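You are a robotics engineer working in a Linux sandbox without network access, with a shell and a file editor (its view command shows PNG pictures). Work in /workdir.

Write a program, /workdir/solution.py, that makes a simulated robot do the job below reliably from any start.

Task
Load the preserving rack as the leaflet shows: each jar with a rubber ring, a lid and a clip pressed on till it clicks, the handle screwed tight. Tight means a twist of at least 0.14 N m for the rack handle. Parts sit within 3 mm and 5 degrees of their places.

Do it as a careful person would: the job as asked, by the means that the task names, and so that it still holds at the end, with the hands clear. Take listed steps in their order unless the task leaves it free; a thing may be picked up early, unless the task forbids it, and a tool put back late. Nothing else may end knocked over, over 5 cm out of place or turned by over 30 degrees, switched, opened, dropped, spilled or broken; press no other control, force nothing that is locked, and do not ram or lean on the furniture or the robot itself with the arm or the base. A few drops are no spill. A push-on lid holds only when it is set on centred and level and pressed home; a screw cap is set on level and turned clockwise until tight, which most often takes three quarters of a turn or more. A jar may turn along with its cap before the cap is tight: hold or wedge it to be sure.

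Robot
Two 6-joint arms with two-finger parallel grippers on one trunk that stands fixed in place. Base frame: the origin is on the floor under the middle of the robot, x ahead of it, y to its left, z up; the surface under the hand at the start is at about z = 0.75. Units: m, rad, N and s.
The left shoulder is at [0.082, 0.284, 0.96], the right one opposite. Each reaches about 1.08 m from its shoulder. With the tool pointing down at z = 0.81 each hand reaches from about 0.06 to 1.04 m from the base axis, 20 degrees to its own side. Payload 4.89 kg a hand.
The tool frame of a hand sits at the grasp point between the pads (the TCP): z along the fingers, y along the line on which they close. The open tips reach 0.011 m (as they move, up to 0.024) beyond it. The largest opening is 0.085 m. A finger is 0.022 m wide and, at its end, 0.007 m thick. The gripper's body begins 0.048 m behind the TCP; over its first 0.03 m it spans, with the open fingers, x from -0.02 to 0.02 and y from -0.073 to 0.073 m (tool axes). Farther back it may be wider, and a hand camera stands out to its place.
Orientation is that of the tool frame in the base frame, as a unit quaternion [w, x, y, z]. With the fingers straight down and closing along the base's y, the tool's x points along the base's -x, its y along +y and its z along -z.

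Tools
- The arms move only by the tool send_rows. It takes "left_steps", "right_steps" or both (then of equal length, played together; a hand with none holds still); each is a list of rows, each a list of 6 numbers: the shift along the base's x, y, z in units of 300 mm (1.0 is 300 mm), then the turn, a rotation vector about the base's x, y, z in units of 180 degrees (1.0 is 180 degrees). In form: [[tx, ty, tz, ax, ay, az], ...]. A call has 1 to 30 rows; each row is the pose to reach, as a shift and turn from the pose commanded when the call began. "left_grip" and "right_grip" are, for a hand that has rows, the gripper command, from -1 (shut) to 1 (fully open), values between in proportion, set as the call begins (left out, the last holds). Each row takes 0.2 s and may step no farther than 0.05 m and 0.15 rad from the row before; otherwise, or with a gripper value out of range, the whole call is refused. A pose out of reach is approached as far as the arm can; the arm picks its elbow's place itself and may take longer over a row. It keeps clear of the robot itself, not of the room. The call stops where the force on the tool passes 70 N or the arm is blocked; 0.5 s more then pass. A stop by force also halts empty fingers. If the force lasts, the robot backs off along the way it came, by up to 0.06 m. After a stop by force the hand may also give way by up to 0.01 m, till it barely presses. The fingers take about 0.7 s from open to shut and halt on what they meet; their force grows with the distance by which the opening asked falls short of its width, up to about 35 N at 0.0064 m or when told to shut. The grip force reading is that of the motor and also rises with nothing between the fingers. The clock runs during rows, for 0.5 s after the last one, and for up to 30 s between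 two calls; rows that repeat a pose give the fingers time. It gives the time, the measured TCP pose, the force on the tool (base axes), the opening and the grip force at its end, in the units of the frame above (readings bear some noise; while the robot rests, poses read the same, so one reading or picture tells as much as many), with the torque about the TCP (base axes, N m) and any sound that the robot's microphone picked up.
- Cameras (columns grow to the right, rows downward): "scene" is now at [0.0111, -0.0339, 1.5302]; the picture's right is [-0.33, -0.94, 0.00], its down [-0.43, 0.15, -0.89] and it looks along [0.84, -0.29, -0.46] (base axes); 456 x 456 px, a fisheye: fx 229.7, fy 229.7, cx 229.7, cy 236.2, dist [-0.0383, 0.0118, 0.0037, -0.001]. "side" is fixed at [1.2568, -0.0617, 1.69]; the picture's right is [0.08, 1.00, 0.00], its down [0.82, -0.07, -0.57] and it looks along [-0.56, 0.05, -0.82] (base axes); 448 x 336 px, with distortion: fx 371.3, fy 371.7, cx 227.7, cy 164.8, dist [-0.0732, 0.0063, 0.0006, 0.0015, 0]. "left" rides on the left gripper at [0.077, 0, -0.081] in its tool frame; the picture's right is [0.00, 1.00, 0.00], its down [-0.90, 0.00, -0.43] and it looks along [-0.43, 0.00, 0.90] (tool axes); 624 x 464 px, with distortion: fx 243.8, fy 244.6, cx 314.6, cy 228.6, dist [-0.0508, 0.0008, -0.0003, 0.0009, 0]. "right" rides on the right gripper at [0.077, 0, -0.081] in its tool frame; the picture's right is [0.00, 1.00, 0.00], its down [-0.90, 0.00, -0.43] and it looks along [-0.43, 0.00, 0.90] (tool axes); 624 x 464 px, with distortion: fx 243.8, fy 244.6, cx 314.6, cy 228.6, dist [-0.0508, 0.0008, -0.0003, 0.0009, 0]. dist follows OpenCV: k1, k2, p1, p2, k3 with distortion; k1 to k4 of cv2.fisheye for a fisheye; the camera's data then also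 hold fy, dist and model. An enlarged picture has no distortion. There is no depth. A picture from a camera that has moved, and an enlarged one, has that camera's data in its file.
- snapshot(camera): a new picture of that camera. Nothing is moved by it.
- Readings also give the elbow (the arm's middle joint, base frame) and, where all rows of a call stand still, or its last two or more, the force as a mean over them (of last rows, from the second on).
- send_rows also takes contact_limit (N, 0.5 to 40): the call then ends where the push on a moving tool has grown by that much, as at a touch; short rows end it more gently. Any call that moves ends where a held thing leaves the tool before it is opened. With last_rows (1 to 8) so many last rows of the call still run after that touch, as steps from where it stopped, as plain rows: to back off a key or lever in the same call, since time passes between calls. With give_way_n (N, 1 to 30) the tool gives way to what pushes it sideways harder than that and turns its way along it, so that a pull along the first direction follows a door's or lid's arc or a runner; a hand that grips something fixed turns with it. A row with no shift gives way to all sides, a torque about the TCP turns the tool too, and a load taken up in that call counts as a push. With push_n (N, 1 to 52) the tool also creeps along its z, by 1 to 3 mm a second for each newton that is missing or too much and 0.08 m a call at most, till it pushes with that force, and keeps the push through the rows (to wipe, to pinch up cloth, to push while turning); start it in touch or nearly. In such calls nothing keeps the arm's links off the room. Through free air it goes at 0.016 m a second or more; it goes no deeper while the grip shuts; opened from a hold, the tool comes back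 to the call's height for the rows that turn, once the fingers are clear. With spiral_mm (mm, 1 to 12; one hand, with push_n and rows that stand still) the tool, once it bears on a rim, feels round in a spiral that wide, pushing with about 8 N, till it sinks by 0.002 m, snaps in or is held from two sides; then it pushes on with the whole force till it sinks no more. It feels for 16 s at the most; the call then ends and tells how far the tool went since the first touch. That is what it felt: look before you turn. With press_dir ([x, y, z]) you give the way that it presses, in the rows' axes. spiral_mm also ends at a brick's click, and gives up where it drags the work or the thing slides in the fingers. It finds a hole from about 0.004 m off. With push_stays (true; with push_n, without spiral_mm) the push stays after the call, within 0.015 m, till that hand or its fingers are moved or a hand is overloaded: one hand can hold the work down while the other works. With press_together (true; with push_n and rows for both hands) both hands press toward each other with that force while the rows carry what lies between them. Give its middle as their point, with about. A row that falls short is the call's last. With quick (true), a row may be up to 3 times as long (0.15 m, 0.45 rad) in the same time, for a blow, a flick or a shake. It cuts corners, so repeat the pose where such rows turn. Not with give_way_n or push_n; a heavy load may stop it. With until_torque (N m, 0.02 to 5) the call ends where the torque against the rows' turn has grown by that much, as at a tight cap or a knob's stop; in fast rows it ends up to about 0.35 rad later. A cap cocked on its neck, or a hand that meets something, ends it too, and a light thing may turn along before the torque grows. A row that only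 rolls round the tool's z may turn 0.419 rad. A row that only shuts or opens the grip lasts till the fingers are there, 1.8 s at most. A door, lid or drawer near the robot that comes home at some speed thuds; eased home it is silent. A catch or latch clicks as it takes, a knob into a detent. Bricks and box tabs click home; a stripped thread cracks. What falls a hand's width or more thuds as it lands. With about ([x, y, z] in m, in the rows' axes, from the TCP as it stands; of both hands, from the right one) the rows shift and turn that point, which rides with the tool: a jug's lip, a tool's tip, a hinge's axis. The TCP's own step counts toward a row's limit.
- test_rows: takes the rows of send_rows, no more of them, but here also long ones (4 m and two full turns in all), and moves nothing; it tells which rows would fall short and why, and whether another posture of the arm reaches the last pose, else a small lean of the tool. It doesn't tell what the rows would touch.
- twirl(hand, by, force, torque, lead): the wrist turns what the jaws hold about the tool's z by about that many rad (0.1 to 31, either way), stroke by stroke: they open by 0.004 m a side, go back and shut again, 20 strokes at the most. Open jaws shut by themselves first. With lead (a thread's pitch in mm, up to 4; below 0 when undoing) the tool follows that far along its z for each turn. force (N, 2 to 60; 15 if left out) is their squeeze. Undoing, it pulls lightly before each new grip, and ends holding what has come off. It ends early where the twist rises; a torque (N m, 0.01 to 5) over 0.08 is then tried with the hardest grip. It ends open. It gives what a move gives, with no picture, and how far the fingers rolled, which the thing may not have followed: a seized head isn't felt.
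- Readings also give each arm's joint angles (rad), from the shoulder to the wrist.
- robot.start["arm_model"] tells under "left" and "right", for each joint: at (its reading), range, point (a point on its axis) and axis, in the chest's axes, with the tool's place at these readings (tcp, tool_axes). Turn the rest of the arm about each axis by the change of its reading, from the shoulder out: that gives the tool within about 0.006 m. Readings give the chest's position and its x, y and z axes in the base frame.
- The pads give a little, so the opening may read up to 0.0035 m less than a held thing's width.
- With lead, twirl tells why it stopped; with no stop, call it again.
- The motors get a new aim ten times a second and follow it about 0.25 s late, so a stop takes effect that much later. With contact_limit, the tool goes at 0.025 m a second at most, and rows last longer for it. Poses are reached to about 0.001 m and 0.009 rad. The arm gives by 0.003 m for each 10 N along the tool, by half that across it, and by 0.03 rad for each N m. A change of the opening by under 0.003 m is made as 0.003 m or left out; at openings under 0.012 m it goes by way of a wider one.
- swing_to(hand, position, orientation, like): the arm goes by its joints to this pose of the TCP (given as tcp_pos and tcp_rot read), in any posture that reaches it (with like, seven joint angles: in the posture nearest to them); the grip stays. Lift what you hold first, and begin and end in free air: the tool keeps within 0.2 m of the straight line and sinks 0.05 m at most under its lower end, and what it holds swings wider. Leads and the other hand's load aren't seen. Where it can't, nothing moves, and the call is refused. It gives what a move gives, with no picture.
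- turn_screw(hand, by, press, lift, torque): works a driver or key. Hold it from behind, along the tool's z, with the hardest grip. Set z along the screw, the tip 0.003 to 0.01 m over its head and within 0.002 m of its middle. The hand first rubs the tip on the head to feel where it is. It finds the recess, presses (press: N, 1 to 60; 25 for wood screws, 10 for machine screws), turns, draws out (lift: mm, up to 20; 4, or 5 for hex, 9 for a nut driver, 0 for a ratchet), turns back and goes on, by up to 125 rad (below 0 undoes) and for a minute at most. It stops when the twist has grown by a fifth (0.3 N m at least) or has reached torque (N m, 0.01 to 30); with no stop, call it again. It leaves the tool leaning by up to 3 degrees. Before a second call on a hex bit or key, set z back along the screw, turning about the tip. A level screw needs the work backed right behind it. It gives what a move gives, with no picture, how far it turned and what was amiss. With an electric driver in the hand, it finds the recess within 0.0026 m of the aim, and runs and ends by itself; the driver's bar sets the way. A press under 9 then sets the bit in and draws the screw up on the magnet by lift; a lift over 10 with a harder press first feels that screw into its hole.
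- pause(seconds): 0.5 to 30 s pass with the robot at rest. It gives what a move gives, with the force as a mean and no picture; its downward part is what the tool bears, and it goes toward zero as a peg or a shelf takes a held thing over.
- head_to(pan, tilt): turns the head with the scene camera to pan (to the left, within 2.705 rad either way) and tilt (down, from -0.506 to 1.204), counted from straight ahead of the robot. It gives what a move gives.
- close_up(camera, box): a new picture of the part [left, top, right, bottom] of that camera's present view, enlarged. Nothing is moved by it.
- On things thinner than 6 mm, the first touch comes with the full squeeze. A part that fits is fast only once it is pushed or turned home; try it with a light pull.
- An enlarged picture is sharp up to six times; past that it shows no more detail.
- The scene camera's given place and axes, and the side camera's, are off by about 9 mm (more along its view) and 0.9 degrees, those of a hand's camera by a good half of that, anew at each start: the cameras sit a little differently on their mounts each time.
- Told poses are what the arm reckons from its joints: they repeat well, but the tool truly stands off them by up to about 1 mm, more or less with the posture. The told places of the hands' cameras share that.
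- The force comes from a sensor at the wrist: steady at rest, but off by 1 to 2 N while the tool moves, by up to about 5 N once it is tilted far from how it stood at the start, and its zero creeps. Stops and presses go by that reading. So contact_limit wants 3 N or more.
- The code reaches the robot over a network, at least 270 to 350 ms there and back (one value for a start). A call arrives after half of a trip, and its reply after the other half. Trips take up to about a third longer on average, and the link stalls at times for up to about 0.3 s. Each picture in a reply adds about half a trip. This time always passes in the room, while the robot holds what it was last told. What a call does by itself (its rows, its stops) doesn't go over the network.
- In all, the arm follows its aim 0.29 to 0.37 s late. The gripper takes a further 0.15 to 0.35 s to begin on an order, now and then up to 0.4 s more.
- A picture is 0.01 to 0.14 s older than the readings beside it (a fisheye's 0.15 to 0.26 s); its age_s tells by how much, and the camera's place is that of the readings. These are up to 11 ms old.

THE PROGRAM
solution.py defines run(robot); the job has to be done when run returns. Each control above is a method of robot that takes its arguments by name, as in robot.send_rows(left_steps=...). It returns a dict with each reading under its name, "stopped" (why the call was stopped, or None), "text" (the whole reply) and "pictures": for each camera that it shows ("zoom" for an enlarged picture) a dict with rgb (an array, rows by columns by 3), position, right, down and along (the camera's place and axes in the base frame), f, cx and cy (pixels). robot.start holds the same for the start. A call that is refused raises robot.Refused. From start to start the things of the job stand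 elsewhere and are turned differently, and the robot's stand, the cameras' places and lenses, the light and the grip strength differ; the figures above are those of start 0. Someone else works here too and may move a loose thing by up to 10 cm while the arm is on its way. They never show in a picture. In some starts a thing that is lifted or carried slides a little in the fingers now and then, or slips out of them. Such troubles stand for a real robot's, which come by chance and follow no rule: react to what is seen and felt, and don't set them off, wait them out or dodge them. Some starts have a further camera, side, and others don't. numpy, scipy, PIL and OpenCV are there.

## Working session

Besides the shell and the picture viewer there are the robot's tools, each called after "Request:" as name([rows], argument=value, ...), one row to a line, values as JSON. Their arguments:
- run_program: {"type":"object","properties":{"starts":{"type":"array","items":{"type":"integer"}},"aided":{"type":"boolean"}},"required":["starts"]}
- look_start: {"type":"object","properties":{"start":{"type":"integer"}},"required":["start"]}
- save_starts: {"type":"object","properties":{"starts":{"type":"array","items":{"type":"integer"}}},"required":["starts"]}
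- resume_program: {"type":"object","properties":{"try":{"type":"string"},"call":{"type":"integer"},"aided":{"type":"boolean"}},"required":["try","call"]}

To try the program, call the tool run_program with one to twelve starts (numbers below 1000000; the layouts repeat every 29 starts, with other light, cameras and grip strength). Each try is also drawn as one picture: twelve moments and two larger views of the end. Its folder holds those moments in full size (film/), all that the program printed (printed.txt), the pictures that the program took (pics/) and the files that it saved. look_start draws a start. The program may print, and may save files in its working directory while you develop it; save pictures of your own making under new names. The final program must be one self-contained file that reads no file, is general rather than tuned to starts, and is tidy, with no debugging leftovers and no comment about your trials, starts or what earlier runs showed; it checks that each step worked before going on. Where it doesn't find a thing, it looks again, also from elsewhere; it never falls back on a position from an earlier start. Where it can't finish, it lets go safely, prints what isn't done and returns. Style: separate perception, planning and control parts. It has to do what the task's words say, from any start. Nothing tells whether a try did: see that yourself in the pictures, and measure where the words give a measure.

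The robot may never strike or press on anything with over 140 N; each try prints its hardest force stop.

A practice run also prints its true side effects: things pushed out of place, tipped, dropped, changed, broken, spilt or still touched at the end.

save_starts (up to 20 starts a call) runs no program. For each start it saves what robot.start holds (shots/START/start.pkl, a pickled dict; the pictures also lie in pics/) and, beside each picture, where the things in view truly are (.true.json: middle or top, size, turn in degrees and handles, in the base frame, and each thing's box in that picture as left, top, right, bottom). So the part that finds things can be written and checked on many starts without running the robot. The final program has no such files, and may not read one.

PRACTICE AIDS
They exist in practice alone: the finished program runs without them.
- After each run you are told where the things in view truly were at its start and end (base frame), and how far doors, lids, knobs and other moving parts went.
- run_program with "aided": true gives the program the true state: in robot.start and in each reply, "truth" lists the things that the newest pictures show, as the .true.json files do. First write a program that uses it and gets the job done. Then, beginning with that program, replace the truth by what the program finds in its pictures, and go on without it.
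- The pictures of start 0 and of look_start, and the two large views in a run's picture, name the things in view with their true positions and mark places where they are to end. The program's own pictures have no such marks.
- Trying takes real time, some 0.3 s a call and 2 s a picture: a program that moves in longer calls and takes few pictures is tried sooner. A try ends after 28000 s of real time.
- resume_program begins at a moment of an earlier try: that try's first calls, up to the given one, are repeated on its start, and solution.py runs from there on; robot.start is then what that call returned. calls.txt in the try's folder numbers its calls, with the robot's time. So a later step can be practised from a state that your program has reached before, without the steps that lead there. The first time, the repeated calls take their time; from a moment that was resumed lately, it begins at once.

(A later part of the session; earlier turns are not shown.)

```bash
cd /workdir/dev; ls -la . src; wc -l src/*.py; cat build.py
```

```text
.:
total 14172
drwxr-xr-x 3 agent agent    4096 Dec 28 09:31 .
drwxr-xr-x 7 agent agent    4096 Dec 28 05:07 ..
-rw-r--r-- 1 agent agent 1380816 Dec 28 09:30 a.png
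-rw-r--r-- 1 agent agent  679662 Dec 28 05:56 b.png
-rw-r--r-- 1 agent agent    2792 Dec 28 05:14 ba0.py
-rw-r--r-- 1 agent agent    3133 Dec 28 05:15 ba1.py
-rw-r--r-- 1 agent agent     261 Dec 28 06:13 build.py
-rw-r--r-- 1 agent agent  581424 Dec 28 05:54 c.png
-rw-r--r-- 1 agent agent    2955 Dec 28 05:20 cal2.py
-rw-r--r-- 1 agent agent    1656 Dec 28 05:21 cal3.py
-rw-r--r-- 1 agent agent    3491 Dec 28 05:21 cal4.py
-rw-r--r-- 1 agent agent    1783 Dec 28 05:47 cals011.pkl
-rw-r--r-- 1 agent agent  679033 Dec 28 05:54 d.png
-rw-r--r-- 1 agent agent    5320 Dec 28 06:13 debug.py
-rw-r--r-- 1 agent agent 1556405 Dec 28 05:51 e.png
-rw-r--r-- 1 agent agent    1065 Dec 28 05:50 env.py
-rw-r--r-- 1 agent agent    1658 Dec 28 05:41 exp_survey.py
-rw-r--r-- 1 agent agent    1535 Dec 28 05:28 fcal.py
-rw-r--r-- 1 agent agent     824 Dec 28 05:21 fing.npy
-rw-r--r-- 1 agent agent    3954 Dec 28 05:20 fit0.py
-rw-r--r-- 1 agent agent 1088317 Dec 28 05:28 h.png
-rw-r--r-- 1 agent agent 1054639 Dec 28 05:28 j.png
-rw-r--r-- 1 agent agent     811 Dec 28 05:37 layouts.py
-rw-r--r-- 1 agent agent    3659 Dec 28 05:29 lib0.py
-rw-r--r-- 1 agent agent 4128139 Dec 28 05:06 m1.png
-rw-r--r-- 1 agent agent 3232142 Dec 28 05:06 m2.png
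-rw-r--r-- 1 agent agent     545 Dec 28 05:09 mont.py
-rw-r--r-- 1 agent agent     743 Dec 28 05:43 old.py
-rw-r--r-- 1 agent agent    2205 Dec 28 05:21 rackcal.pkl
-rw-r--r-- 1 agent agent    1891 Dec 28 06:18 rp.py
-rw-r--r-- 1 agent agent     373 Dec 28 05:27 show.py
-rw-r--r-- 1 agent agent    3258 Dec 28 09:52 simplan.py
drwxr-xr-x 2 agent agent    4096 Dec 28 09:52 src
-rw-r--r-- 1 agent agent    1434 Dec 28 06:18 sv.py
-rw-r--r-- 1 agent agent     587 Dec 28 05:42 view.py
-rw-r--r-- 1 agent agent    1841 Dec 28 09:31 x_handle.py
-rw-r--r-- 1 agent agent      84 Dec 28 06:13 x_survey.py

src:
total 104
drwxr-xr-x 2 agent agent  4096 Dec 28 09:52 .
drwxr-xr-x 3 agent agent  4096 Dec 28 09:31 ..
-rw-r--r-- 1 agent agent  2565 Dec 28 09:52 10_geometry.py
-rw-r--r-- 1 agent agent  4642 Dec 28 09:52 20_shapes.py
-rw-r--r-- 1 agent agent  7808 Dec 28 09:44 25_kit.py
-rw-r--r-- 1 agent agent 11087 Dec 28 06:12 30_view.py
-rw-r--r-- 1 agent agent 11873 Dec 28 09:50 32_locate.py
-rw-r--r-- 1 agent agent 11586 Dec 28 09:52 34_scene.py
-rw-r--r-- 1 agent agent  3735 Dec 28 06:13 40_kinematics.py
-rw-r--r-- 1 agent agent  3940 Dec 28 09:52 42_grips.py
-rw-r--r-- 1 agent agent  9953 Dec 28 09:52 44_planner.py
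-rw-r--r-- 1 agent agent  6302 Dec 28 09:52 50_arm.py
-rw-r--r-- 1 agent agent 11055 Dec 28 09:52 60_job.py
   95 src/10_geometry.py
  104 src/20_shapes.py
  168 src/25_kit.py
  226 src/30_view.py
  244 src/32_locate.py
  238 src/34_scene.py
   77 src/40_kinematics.py
   77 src/42_grips.py
  190 src/44_planner.py
  142 src/50_arm.py
  246 src/60_job.py
 1807 total
import sys,glob
s=''.join(open(f).read() for f in sorted(glob.glob('/workdir/dev/src/*.py')))
for f in sys.argv[1:]: s+=open('/workdir/dev/'+f).read()
compile(s,'solution.py','exec'); open('/workdir/solution.py','w').write(s); print(len(s.split('\n')),'lines')
```

```bash
cd /workdir/dev; cat src/10_geometry.py src/20_shapes.py src/25_kit.py src/30_view.py
```

```text
"""Loads the preserving rack: four jars, each with ring, lid and clip, then the handle.

Parts of this file: geometry, perception, planning, control and the task itself.
Units are metres, radians and newtons; a pose is a 4 x 4 matrix in the base frame.
"""
import contextlib
import copy
import functools
import itertools
from dataclasses import dataclass, field, replace

import cv2
import numpy as np
from scipy.spatial.transform import Rotation

# ======================================================================================
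# Geometry
# ======================================================================================
MM = 1e-3
DEG = np.pi / 180
X, Y, Z = np.eye(3)


def frame(position=(0, 0, 0), turn=(0, 0, 0)):
    """The pose with this position and rotation vector."""
    pose = np.eye(4)
    pose[:3, :3] = cv2.Rodrigues(np.asarray(turn, float))[0]
    pose[:3, 3] = position
    return pose


def turned(turn):
    return frame(turn=turn)


def shifted(pose, shift):
    pose = pose.copy()
    pose[..., :3, 3] += shift
    return pose


def inverse(pose):
    return np.linalg.inv(pose)


def carry(pose, points):
    """Points given in the pose's own axes, in the base frame (for one pose or many)."""
    return points @ np.swapaxes(pose[..., :3, :3], -1, -2) + pose[..., None, :3, 3]


def difference(start, end):
    """Shift and rotation vector, in base axes, that lead from one pose to the other."""
    turn = Rotation.from_matrix(end[:3, :3] @ start[:3, :3].T).as_rotvec()
    return end[:3, 3] - start[:3, 3], turn


def nudged(pose, shift, turn):
    """The pose shifted, and turned about its own origin, in base axes."""
    result = shifted(pose, shift)
    result[:3, :3] = turned(turn)[:3, :3] @ pose[:3, :3]
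    return result


def between(start, end, share):
    shift, turn = difference(start, end)
    return nudged(start, share * shift, share * turn)


def norm(vectors):
    return np.linalg.norm(vectors, axis=-1)


def unit(vectors):
    return vectors / (norm(vectors)[..., None] + 1e-12)


def dot(a, b):
    return np.sum(a * b, axis=-1)


def angle(a, b):
    return np.arccos(np.clip(dot(unit(a), unit(b)), -1, 1))


def grid(*axes):
    return np.stack(np.meshgrid(*axes, indexing="ij"), -1).reshape(-1, len(axes))


def pointing(position, z_axis, x_hint):
    """The pose with this z axis whose x axis comes nearest to the hint."""
    z = unit(np.asarray(z_axis, float))
    y = unit(np.cross(z, x_hint))
    pose = frame(position)
    pose[:3, :3] = np.column_stack([np.cross(y, z), y, z])
    return pose


class Solids:
    """A set of boxes and cylinders; a cylinder's axis is its own z."""

    def __init__(self, poses=(), halves=(), round_=()):
        self.poses = np.reshape(poses, (-1, 4, 4))
        self.halves = np.reshape(halves, (-1, 3))
        self.round = np.array(round_, bool)

    def __add__(self, other):
        return Solids(np.r_[self.poses, other.poses], np.r_[self.halves, other.halves],
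                      np.r_[self.round, other.round])

    def at(self, pose):
        return Solids(pose @ self.poses, self.halves, self.round)

    def grown(self, margin):
        return Solids(self.poses, self.halves + margin, self.round)

    def near(self, point, distance):
        keep = norm(self.poses[:, :3, 3] - point) < distance + norm(self.halves)
        return Solids(self.poses[keep], self.halves[keep], self.round[keep])

    def _local(self, points):
        return (points - self.poses[:, None, :3, 3]) @ self.poses[:, :3, :3]

    def distance(self, points, most=0.03):
        """Signed distance from each point to the nearest solid, capped at `most`."""
        flat = points.reshape(-1, 3)
        result = np.full(len(flat), most)
        low, high = flat.min(0) - most, flat.max(0) + most
        for pose, half, is_round in zip(self.poses, self.halves, self.round):
            span = np.abs(pose[:3, :3]) @ half
            if np.any(pose[:3, 3] - span > high) or np.any(pose[:3, 3] + span < low):
                continue
            local = np.abs((flat - pose[:3, 3]) @ pose[:3, :3])
            out = local - half
            if is_round:
                out[:, 0], out[:, 1] = np.hypot(local[:, 0], local[:, 1]) - half[0], -1
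            inside = np.minimum(np.maximum(np.maximum(out[:, 0], out[:, 1]), out[:, 2]), 0)
            out = np.maximum(out, 0)
            result = np.minimum(result, np.sqrt(np.einsum("ij,ij->i", out, out)) + inside)
        return result.reshape(points.shape[:-1])

    def hide(self, points, eye):
        """Whether a solid lies between each point and the eye."""
        start = self._local(points)
        way = self._local(eye[None]) - start + 1e-12
        ends = np.stack([-self.halves[:, None] - start, self.halves[:, None] - start]) / way
        enter, leave = ends.min(0).max(-1), ends.max(0).min(-1)
        a, b = dot(way[..., :2], way[..., :2]), dot(way[..., :2], start[..., :2])
        c = dot(start[..., :2], start[..., :2]) - self.halves[:, :1] ** 2
        root = np.sqrt(np.maximum(b * b - a * c, 0))
        enter = np.where(self.round[:, None], np.maximum(enter, (-b - root) / a), enter)
        leave = np.where(self.round[:, None], np.minimum(leave, (-b + root) / a), leave)
        return np.any(np.minimum(leave, 1) > np.maximum(enter, 0), axis=0)

    def surface(self, step):
        """Points all over the solids' surfaces, about a step apart."""
        result = []
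        for pose, half, is_round in zip(self.poses, self.halves, self.round):
            if is_round:
                heights = np.linspace(-half[2], half[2], int(2 * half[2] / step) + 2)
                count = max(8, int(2 * np.pi * half[0] / step))
                points = np.concatenate([circle(half[0], z, count)[:, :3] for z in heights])
            else:
                points = grid(*[np.linspace(-h, h, int(2 * h / step) + 2) for h in half])
                points = points[np.any(np.abs(points) > half - 1e-9, axis=1)]
            result.append(carry(pose, points))
        return np.concatenate(result)


def box(x, y, z):
    """The box between the two limits given for each axis."""
    limits = np.array([x, y, z], float)
    return Solids(frame(limits.mean(1)), np.ptp(limits, axis=1) / 2, [False])


def cylinder(radius, low, high):
    return Solids(frame((0, 0, (low + high) / 2)), (radius, radius, (high - low) / 2), [True])


def union(solids):
    return sum(solids, Solids())


def circle(radius, height, count=72):
    """Edge samples round the z axis: each row holds a point and the tangent there."""
    turn = np.arange(count) * 2 * np.pi / count
    c, s = np.cos(turn), np.sin(turn)
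    return np.column_stack([radius * c, radius * s, height + 0 * c, -s, c, 0 * c])


def segment(start, end, step=1.5 * MM):
    """Edge samples along a straight line."""
    start, end = np.array(start, float), np.array(end, float)
    count = max(1, round(norm(end - start) / step))
    points = start + (np.arange(count)[:, None] + 0.5) / count * (end - start)
    return np.column_stack([points, np.tile(unit(end - start), (count, 1))])


def carry_edges(pose, edges):
    return np.column_stack([carry(pose, edges[:, :3]), edges[:, 3:] @ pose[:3, :3].T])


# ======================================================================================
# What the parts and the hand look like
# ======================================================================================
ANY_COLOUR = np.eye(3) * 0.65
LIGHT_AND_BLUE = np.array([[0.3, 0.5, 0.2], [-1, 0, 1]])
HUE = np.array([[-1.5, 1.5, 0], [0, -0.7, 0.7]])
RED_ON_GREEN = np.array([[0.6, -0.6, 0]])


@dataclass(eq=False)
class Look:
    """The edges that a camera sees of a thing, as edge samples in the thing's axes."""
    edges: np.ndarray = field(default_factory=lambda: np.zeros((0, 6)))
    opaque: Solids = Solids()       # what hides some of them
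    near: tuple = ()                # radius and height (mm) of rims that show toward the eye
    far: tuple = ()                 # and of those that show away from it
    walls: tuple = ()               # radius and height (mm) of both ends of round walls

    def seen_from(self, eye):
        bearing, distance = np.arctan2(eye[1], eye[0]), norm(eye[:2])
        edges = [self.edges]
        for sign, circles in ((1, self.near), (-1, self.far)):
            for radius, height in np.reshape(circles, (-1, 2)) * MM:
                rim = circle(radius, height)
                edges.append(rim[sign * dot(rim[:, :2], eye[:2] - rim[:, :2]) > 0])
        for radius, low, top_radius, high in np.reshape(self.walls, (-1, 4)) * MM:
            if distance > 1.2 * radius:
                for turn in bearing + np.arccos(radius / distance) * np.array([-1, 1]):
                    out = np.array([np.cos(turn), np.sin(turn), 0])
                    edges.append(segment(radius * out + low * Z, top_radius * out + high * Z))
        edges = np.concatenate(edges)
        end_on = np.abs(dot(edges[:, 3:], unit(eye - edges[:, :3]))) > 0.97
        return edges[~end_on & ~self.opaque.hide(edges[:, :3], eye)]


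@dataclass(eq=False)
class Kind:
    """A sort of thing. Its z axis is up when it is in its place."""
    name: str
    solids: Solids                  # what a hand can run into
    looks: tuple                    # how it looks from above and, if that differs, from the side
    contrast: np.ndarray            # the colour differences in which its edges show
    round: bool = True

    def __post_init__(self):
        self.points = self.solids.surface(6 * MM)
        self.radius = norm(self.points).max()


@dataclass(eq=False)
class Thing:
    kind: Kind
    pose: np.ndarray
    score: float = 0.0              # how well the picture bore it out, up to 1

    @property
    def position(self):
        return self.pose[:3, 3]

    @property
    def tilt(self):
        return angle(self.pose[:3, 2], Z)

    @property
    def solids(self):
        return self.kind.solids.at(self.pose)


def rims(*circles, count=72):
    return np.concatenate([circle(radius * MM, z * MM, count) for radius, z in circles])


def cylinders(*sizes):
    return union(cylinder(*np.multiply(size, MM)) for size in sizes)


def boxes(*sizes):
    return union(box(*np.multiply(size, MM)) for size in sizes)


def lines(*ends):
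    return np.concatenate([segment(*np.multiply(pair, MM)) for pair in ends])


def make_clip():
    """A steel U with flared legs; the bridge runs along x and carries a loop to hold."""
    outside = [(0, 20.4), (11, 20.4), (11, 7.2), (30.1, 7.2), (30.1, -15), (32, -20.2)]
    inside = [(0, 5.6), (28.6, 5.6), (28.6, -15)]
    loop = [(0, 18.8), (9, 18.8), (9, 7.2)]
    ends = []
    for side in (-1, 1):
        for path, y in itertools.product((outside, inside, loop), (-7, 7)):
            ends += [[(side * x, y, z) for x, z in pair] for pair in zip(path, path[1:])]
        ends += [[(side * x, y, z) for y in (-7, 7)] for x, z in outside[1::2]]
    width = (-7, 7)
    legs = boxes(((28.6, 30.1), width, (-20.4, 7)), ((-30.1, -28.6), width, (-20.4, 7)),
                 ((-30.1, 30.1), width, (5.6, 7.2)))
    sheets = boxes(((9, 11), width, (7, 20.4)), ((-11, -9), width, (7, 20.4)),
                   ((-11, 11), width, (18.8, 20.4)))
    look = Look(lines(*ends), (legs + sheets).grown(-0.1 * MM))
    return Kind("clip", legs + boxes(((-11, 11), width, (7, 20.4))), (look,), ANY_COLOUR, False)


def make_rack():
    """A round plate with four wells; the origin is in the middle of the plate's top."""
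    well = rims((28.2, 20.2), (30.8, 20.2))
    edges = [carry_edges(frame(place), well) for place in WELLS]
    edges += [rims((100, 0), count=180), rims((10.1, 6.3))]
    cups = union(cylinder(30.8 * MM, 0, 20.2 * MM).at(frame(place)) for place in WELLS)
    look = Look(np.concatenate(edges), cups.grown(-0.2 * MM))
    return Kind("rack", cylinders((100, -5, 0), (10, 0, 6), (3, 0, 20)) + cups, (look,),
                ANY_COLOUR, False)


def make_open_fingers():
    """The edges of the wide open fingers that the hand's own camera sees, in tool axes."""
    half = np.array([
        [(11.41, 43.77, -24.92), (11.41, 43.83, 5)], [(11.41, 48.78, -24.92), (11.41, 48.84, 5)],
        [(11.41, 44.63, -26.92), (11.41, 48.04, -26.92)], [(-5, 42.2, 10.16), (5, 42.2, 10.16)],
        [(-10.11, 42.14, -20), (-10.11, 42.2, 5)], [(11, 44.33, 7.59), (11, 48.04, 7.59)],
        [(10.66, 6, -48.82), (10.66, 14.32, -48.82)],
        [(10.16, 15.32, -48.82), (4.66, 16.67, -48.82)]]) * MM
    edges = [segment(*pair, 0.7 * MM) for pair in np.r_[half, half * (1, -1, 1)]]
    pivot = frame(CAMERA_MOUNT[:3, 3])
    datum = pivot @ frame((0.78 * MM, 0, -0.24 * MM), -0.3 * DEG * Y) @ inverse(pivot)
    look = Look(carry_edges(datum, np.concatenate(edges)))
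    return Kind("fingers", boxes(((-11, 11), (-49, 49), (-49, 11))), (look,), ANY_COLOUR, False)


CAMERA_MOUNT = pointing((0.077, 0, -0.0814), (-np.sin(25.5 * DEG), 0, np.cos(25.5 * DEG)), Y)
WELLS = grid((1, -1), (1, -1), (0,)) * 46.1 * MM
PLUMS = cylinders((24, -37, 17), (17, 17, 36.8))
JAR = Kind("jar", cylinders((27, -42, 33), (21.5, 33, 42)), (
    Look(np.r_[rims((17.55, 37.2), (17.8, 42), count=120), rims((27, 33), (21.5, 40))], PLUMS,
         near=((27, 26.5), (25, 25), (27.1, -39)), walls=((27, -39, 27, 17),)),
    Look(rims((24.4, -37.7), (17.55, 37.2), (20, 42), (27, 33)), PLUMS, walls=(
        (24.6, -37, 24.6, 16), (24.6, 16, 17.6, 26), (17.6, 26, 17.6, 37), (27, -39, 27, 17),
        (27, 27, 27, 33), (21.5, 33, 21.5, 40)))), LIGHT_AND_BLUE)
RING = Kind("ring", cylinders((27, -1.5, 1.5)), (
    Look(near=((27, -1), (22.2, 1)), far=((27, 1), (22.2, -1))),), RED_ON_GREEN)
LID = Kind("lid", cylinders((27, -6.5, 6.5)), (
    Look(near=((27, 2.5),), far=((27, 6.5),)),), HUE)
HANDLE = Kind("handle", cylinders((14, -12, 15), (5, -100, -12), (8, -119.6, -99.6)), (
    Look(np.r_[rims((14, 11), (10, 15), (14, -12)), rims((8, -99.6), (8, -119.6), count=48)],
         cylinders((13.8, -11.8, 11), (4.9, -99, -12), (7.9, -119.5, -99.7)),
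         walls=((14, -12, 14, 11), (5, -99, 5, -12), (8, -119, 8, -100))),), ANY_COLOUR)
CLIP, RACK, OPEN_FINGERS = make_clip(), make_rack(), make_open_fingers()


def fingertip(opening):
    """How far the fingertips reach beyond the TCP; they swing on links."""
    return np.sqrt(0.0575 ** 2 - (opening / 2 - 0.0057) ** 2) - 0.033


def gripper_solids(opening):
    """The fingers and the palm at this opening, in tool axes."""
    pad, tip = opening / 2 / MM, fingertip(opening) / MM
    finger = [((-11, 11), (pad, pad + 7), (tip - 12, tip)),
              ((-11, 11), (pad, pad + 13), (tip - 40, tip - 12)),
              ((-18, 18), (pad, pad + 28), (tip - 62, tip - 40))]
    mirrored = [(x, (-y[1], -y[0]), z) for x, y, z in finger]
    return boxes(*finger, *mirrored, ((-20, 20), (-66, 66), (-95, -48)))


WRIST_AND_CAMERA = cylinders((40, -200, -90)) + boxes(((38, 98), (-18, 18), (-125, -82)),
                                                      ((-55, -31), (-17, 17), (-121, -82)))


# ======================================================================================
# Perception
# ======================================================================================
TABLE_TOP = 0.750
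FEWEST_SAMPLES = 12


class View:
    """An enlarged picture of a hand camera, with the camera's corrected pose."""

    def __init__(self, picture, mount=CAMERA_MOUNT, cover=Solids()):
        told = pointing(picture["position"], picture["along"], picture["right"])
        self.tool = told @ inverse(CAMERA_MOUNT)
        self.pose = self.tool @ mount
        self.eye = self.pose[:3, 3]
        self.cover = cover.at(self.tool)
        self.focal, self.centre = picture["f"], np.array([picture["cx"], picture["cy"]])
        rgb = cv2.GaussianBlur(np.asarray(picture["rgb"], np.float32), (0, 0), 0.8)
        self.log = np.log(rgb + 12)
        self.size = np.array(rgb.shape[1::-1])
        self.target = self.on_level(self.size / 2, TABLE_TOP)
        self._fields = {}

    def behind(self, solids):
        """The same view, with these solids hiding what is behind them."""
        view = copy.copy(self)
        view.cover = self.cover + solids
        return view

    def project(self, points):
        local = (points - self.eye) @ self.pose[:3, :3]
        return local[..., :2] / np.maximum(local[..., 2:], 0.01) * self.focal + self.centre

    def project_edges(self, points, tangents):
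        """The pixels of edge samples, and the edges' normals in the picture."""
        pixels = self.project(points)
        along = unit(self.project(points + tangents * 1e-4) - pixels)
        return pixels, along[..., ::-1] * (-1, 1)

    def on_level(self, pixels, height):
        """Where the rays through these pixels meet a level plane."""
        flat = (np.asarray(pixels, float) - self.centre) / self.focal
        rays = np.concatenate([flat, np.ones_like(flat[..., :1])], -1) @ self.pose[:3, :3].T
        return self.eye + rays * (height - self.eye[2]) / np.minimum(rays[..., 2:], -0.05)

    def shows(self, points, border=4):
        pixels = self.project(points)
        return np.all((pixels > border) & (pixels < self.size - 1 - border), axis=-1)

    def pixel_size(self, point):
        return max((point - self.eye) @ self.pose[:3, 2], 0.01) / self.focal

    def edge_field(self, kind, grain, point):
        """Edge directions as doubled angles, in cells of about `grain` metres at the point.

        Returns the field and a cell's size in pixels."""
        cell = 2 ** (max(0, round(2 * np.log2(grain / self.pixel_size(point)))) / 2)
        key = kind.contrast.tobytes(), cell
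        if key not in self._fields:
            image = cv2.resize(cv2.transform(self.log, kind.contrast), None, fx=1 / cell,
                               fy=1 / cell, interpolation=cv2.INTER_AREA)
            gx, gy = (np.atleast_3d(cv2.Sobel(image, cv2.CV_32F, 1 - k, k)) / 8 for k in (0, 1))
            xx, yy, xy = dot(gx, gx), dot(gy, gy), dot(gx, gy)
            doubled = np.dstack([xx - yy, 2 * xy]) / (xx + yy + 0.025 ** 2)[..., None]
            self._fields[key] = cv2.GaussianBlur(doubled, (0, 0), 1.0)
        return self._fields[key], cell


def sample(image, pixels, border=cv2.BORDER_REPLICATE):
    """The image's values at a 2-d array of pixel positions."""
    return cv2.remap(image, pixels.astype(np.float32), None, cv2.INTER_LINEAR, borderMode=border)


def doubled(normals):
    x, y = normals[..., 0], normals[..., 1]
    return np.stack([x * x - y * y, 2 * x * y], -1)


def facing_edges(kind, pose, view):
    """The edge samples on the camera's side of a thing, in the thing's own axes."""
    eye = carry(inverse(pose), view.eye[None])[0]
    return kind.looks[-1 if angle(eye, Z) > 66 * DEG else 0].seen_from(eye)


def outline(kind, pose, view, every=1):
    """Those of them that this view should show."""
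    edges = facing_edges(kind, pose, view)[::every]
    points = carry(pose, edges[:, :3])
    return edges[view.shows(points) & ~view.cover.hide(points, view.eye)]


def agreement(kind, poses, edges, view, grain):
    """For each pose and sample, how well an edge of the picture lies along it, and its normal."""
    image, cell = view.edge_field(kind, grain, poses[0, :3, 3])
    tangents = edges[:, 3:] @ np.swapaxes(poses[:, :3, :3], 1, 2)
    pixels, normals = view.project_edges(carry(poses, edges[:, :3]), tangents)
    seen = sample(image, (pixels + 0.5) / cell - 0.5, cv2.BORDER_CONSTANT)
    return dot(seen, doubled(normals)), normals


def rate(kind, pose, view, grain=0.3 * MM):
    """How well the picture bears out the thing. It takes edges that run in all directions."""
    edges = outline(kind, pose, view)
    if len(edges) < FEWEST_SAMPLES:
        return 0.0
    (support,), (normals,) = agreement(kind, pose[None], edges, view, grain)
    weights = (normals @ circle(1, 0, 16)[:8, :2].T) ** 2
    weakest = np.min(support @ weights / weights.sum(0))
    shown = len(edges) / len(facing_edges(kind, pose, view))
    return (support.mean() + 2 * weakest) / 3 * min(1, shown / 0.5)


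def scan(kind, poses, view, radius, grain=1.0 * MM):
    """Slides each pose across the picture by up to `radius`; gives them best first."""
    image, cell = view.edge_field(kind, grain, poses[0][:3, 3])
    reach = int(radius / view.pixel_size(poses[0][:3, 3]) / cell) + 1
    windows = np.lib.stride_tricks.sliding_window_view(
        np.pad(image, ((reach, reach + 1), (reach, reach + 1), (0, 0))), (2 * reach + 1,) * 2, (0, 1))
    results = []
    for pose in poses:
        edges = carry_edges(pose, outline(kind, pose, view, every=2))
        if len(edges) < FEWEST_SAMPLES:
            continue
        pixels, normals = view.project_edges(edges[:, :3], edges[:, 3:])
        column, row = np.rint((pixels + 0.5) / cell - 0.5).astype(int).T
        scores = np.tensordot(doubled(normals).astype(np.float32), windows[row, column], 2)
        slide = (np.array(np.unravel_index(scores.argmax(), scores.shape))[::-1] - reach) * cell
        place = view.on_level(view.project(pose[:3, 3]) + slide, pose[2, 3])
        results.append(Thing(kind, shifted(pose, place - pose[:3, 3]), scores.max() / len(edges)))
    return sorted(results, key=lambda thing: -thing.score)


def freedom(shifts=(), turns=()):
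    """Ways in which a pose may change, each as large as is likely: rows of shift and turn."""
    return np.array([[*way, 0, 0, 0] for way in shifts] + [[0, 0, 0, *way] for way in turns])


def search(kind, pose, view, ways, grain, ground=None, rounds=7, count=240):
    """Cross-entropy search for the pose whose edges agree best with the picture.

    With `ground` given, the thing has to rest on it."""
    edges = outline(kind, pose, view, every=2)
    if len(edges) < FEWEST_SAMPLES:
        return pose
    if ground is not None:
        underside = kind.points[np.argsort(ground.distance(carry(pose, kind.points)))[:160:2]]
    random = np.random.default_rng(0)
    mean, spread = np.zeros(len(ways)), np.eye(len(ways))
    for _ in range(rounds):
        tries = random.multivariate_normal(mean, spread, count)
        changes = tries @ ways
        poses = shifted(np.tile(pose, (count, 1, 1)), changes[:, :3])
        poses[:, :3, :3] = Rotation.from_rotvec(changes[:, 3:]).as_matrix() @ pose[:3, :3]
        scores = agreement(kind, poses, edges, view, grain)[0].mean(-1) - 0.002 * dot(tries, tries)
        if ground is not None:
            scores -= unrest(ground, carry(poses, underside))
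        best = tries[np.argsort(-scores)[:count // 10]]
        mean, spread = best.mean(0), 0.25 * spread + 0.75 * np.cov(best.T)
    change = mean @ ways
    return nudged(pose, change[:3], change[3:])


def unrest(ground, points):
    """The penalty for a thing with these surface points if it floats or is sunk."""
    return 0.02 * np.maximum(np.abs(ground.distance(points).min(-1)) / MM - 1, 0)


def edge_gaps(kind, view, pixels, normals, reach):
    """How many pixels along its normal each sample is from an edge, and whether it has one."""
    steps = np.arange(-reach - 1.5, reach + 1.6, 0.5)
    across = pixels[:, None] + steps[:, None] * normals[:, None]
    along = 1.5 * normals[:, None, ::-1] * (-1, 1)
    profile = sum(sample(view.log, across + k * along) for k in (-1, 0, 1)) / 3 @ kind.contrast.T
    slope = norm(profile[:, 2:] - profile[:, :-2])
    before, here, after = slope[:, :-2], slope[:, 1:-1], slope[:, 2:]
    peaks = (here >= before) & (here > after) & (here > 0.015)
    merit = peaks * np.sqrt(here) * np.exp(-0.5 * (steps[2:-2] / (0.6 * reach)) ** 2)
    best = np.arange(len(pixels)), merit.argmax(1)
    bend = np.minimum(before[best] - 2 * here[best] + after[best], -1e-9)
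    return steps[2:-2][best[1]] + 0.25 * (before[best] - after[best]) / bend, merit[best] > 0


def fit(kind, pose, views, ways, reaches=(1.2 * MM, 0.8 * MM, 0.5 * MM, 0.4 * MM)):
    """Draws the thing's edges onto the nearest edges in the pictures, by least squares."""
    total = np.zeros(len(ways))
    for reach in reaches:
        slopes, gaps = [np.zeros((0, len(ways)))], [np.zeros(0)]
        for view in views:
            edges = carry_edges(pose, outline(kind, pose, view))
            if len(edges) < FEWEST_SAMPLES:
                continue
            points, size = edges[:, :3], view.pixel_size(pose[:3, 3])
            pixels, normals = view.project_edges(points, edges[:, 3:])
            window = max(2.0, reach / size)
            gap, found = edge_gaps(kind, view, pixels, normals, window)
            motion = ways[:, None, :3] + np.cross(ways[:, None, 3:], points - pose[:3, 3])
            slope = dot(view.project(points + 1e-3 * motion) - pixels, normals).T * 1e3
            slopes.append(slope[found] * 4 / window)
            gaps.append(gap[found] * 4 / window)
        slopes, gaps, step = np.concatenate(slopes), np.concatenate(gaps), np.zeros(len(ways))
        for _ in range(8):
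            weighted = slopes.T * 0.2 / (1 + (gaps - slopes @ step) ** 2)
            step = np.linalg.solve(weighted @ slopes + np.eye(len(ways)), weighted @ gaps - total)
        total += step
        change = step @ ways
        pose = nudged(pose, change[:3], change[3:])
    return pose


def calibrate(views):
    """Where the camera truly sits on its hand, from pictures of the open fingers.

    The first view shows both fingers. Returns the mount and how well the fingers fit."""
    tool = views[0].tool
    axes = tool[:3, :3].T
    depths = [shifted(tool, views[0].pose[:3, 2] * depth) for depth in np.arange(-20, 21, 1.5) * MM]
    results = []
    for guess in scan(OPEN_FINGERS, depths, views[0], 16 * MM, 0.5 * MM)[:5]:
        pose = search(OPEN_FINGERS, guess.pose, views[0],
                      freedom(axes * 1.5 * MM, axes * 0.7 * DEG), 0.4 * MM)
        pose = fit(OPEN_FINGERS, pose, views, freedom(axes * 5 * MM, axes * 2 * DEG),
                   np.array([0.8, 0.6, 0.4, 0.3, 0.2, 0.2]) * MM)
        results.append((inverse(pose) @ views[0].pose, rate(OPEN_FINGERS, pose, views[0], 0.1 * MM)))
    return max(results, key=lambda result: result[1])
```

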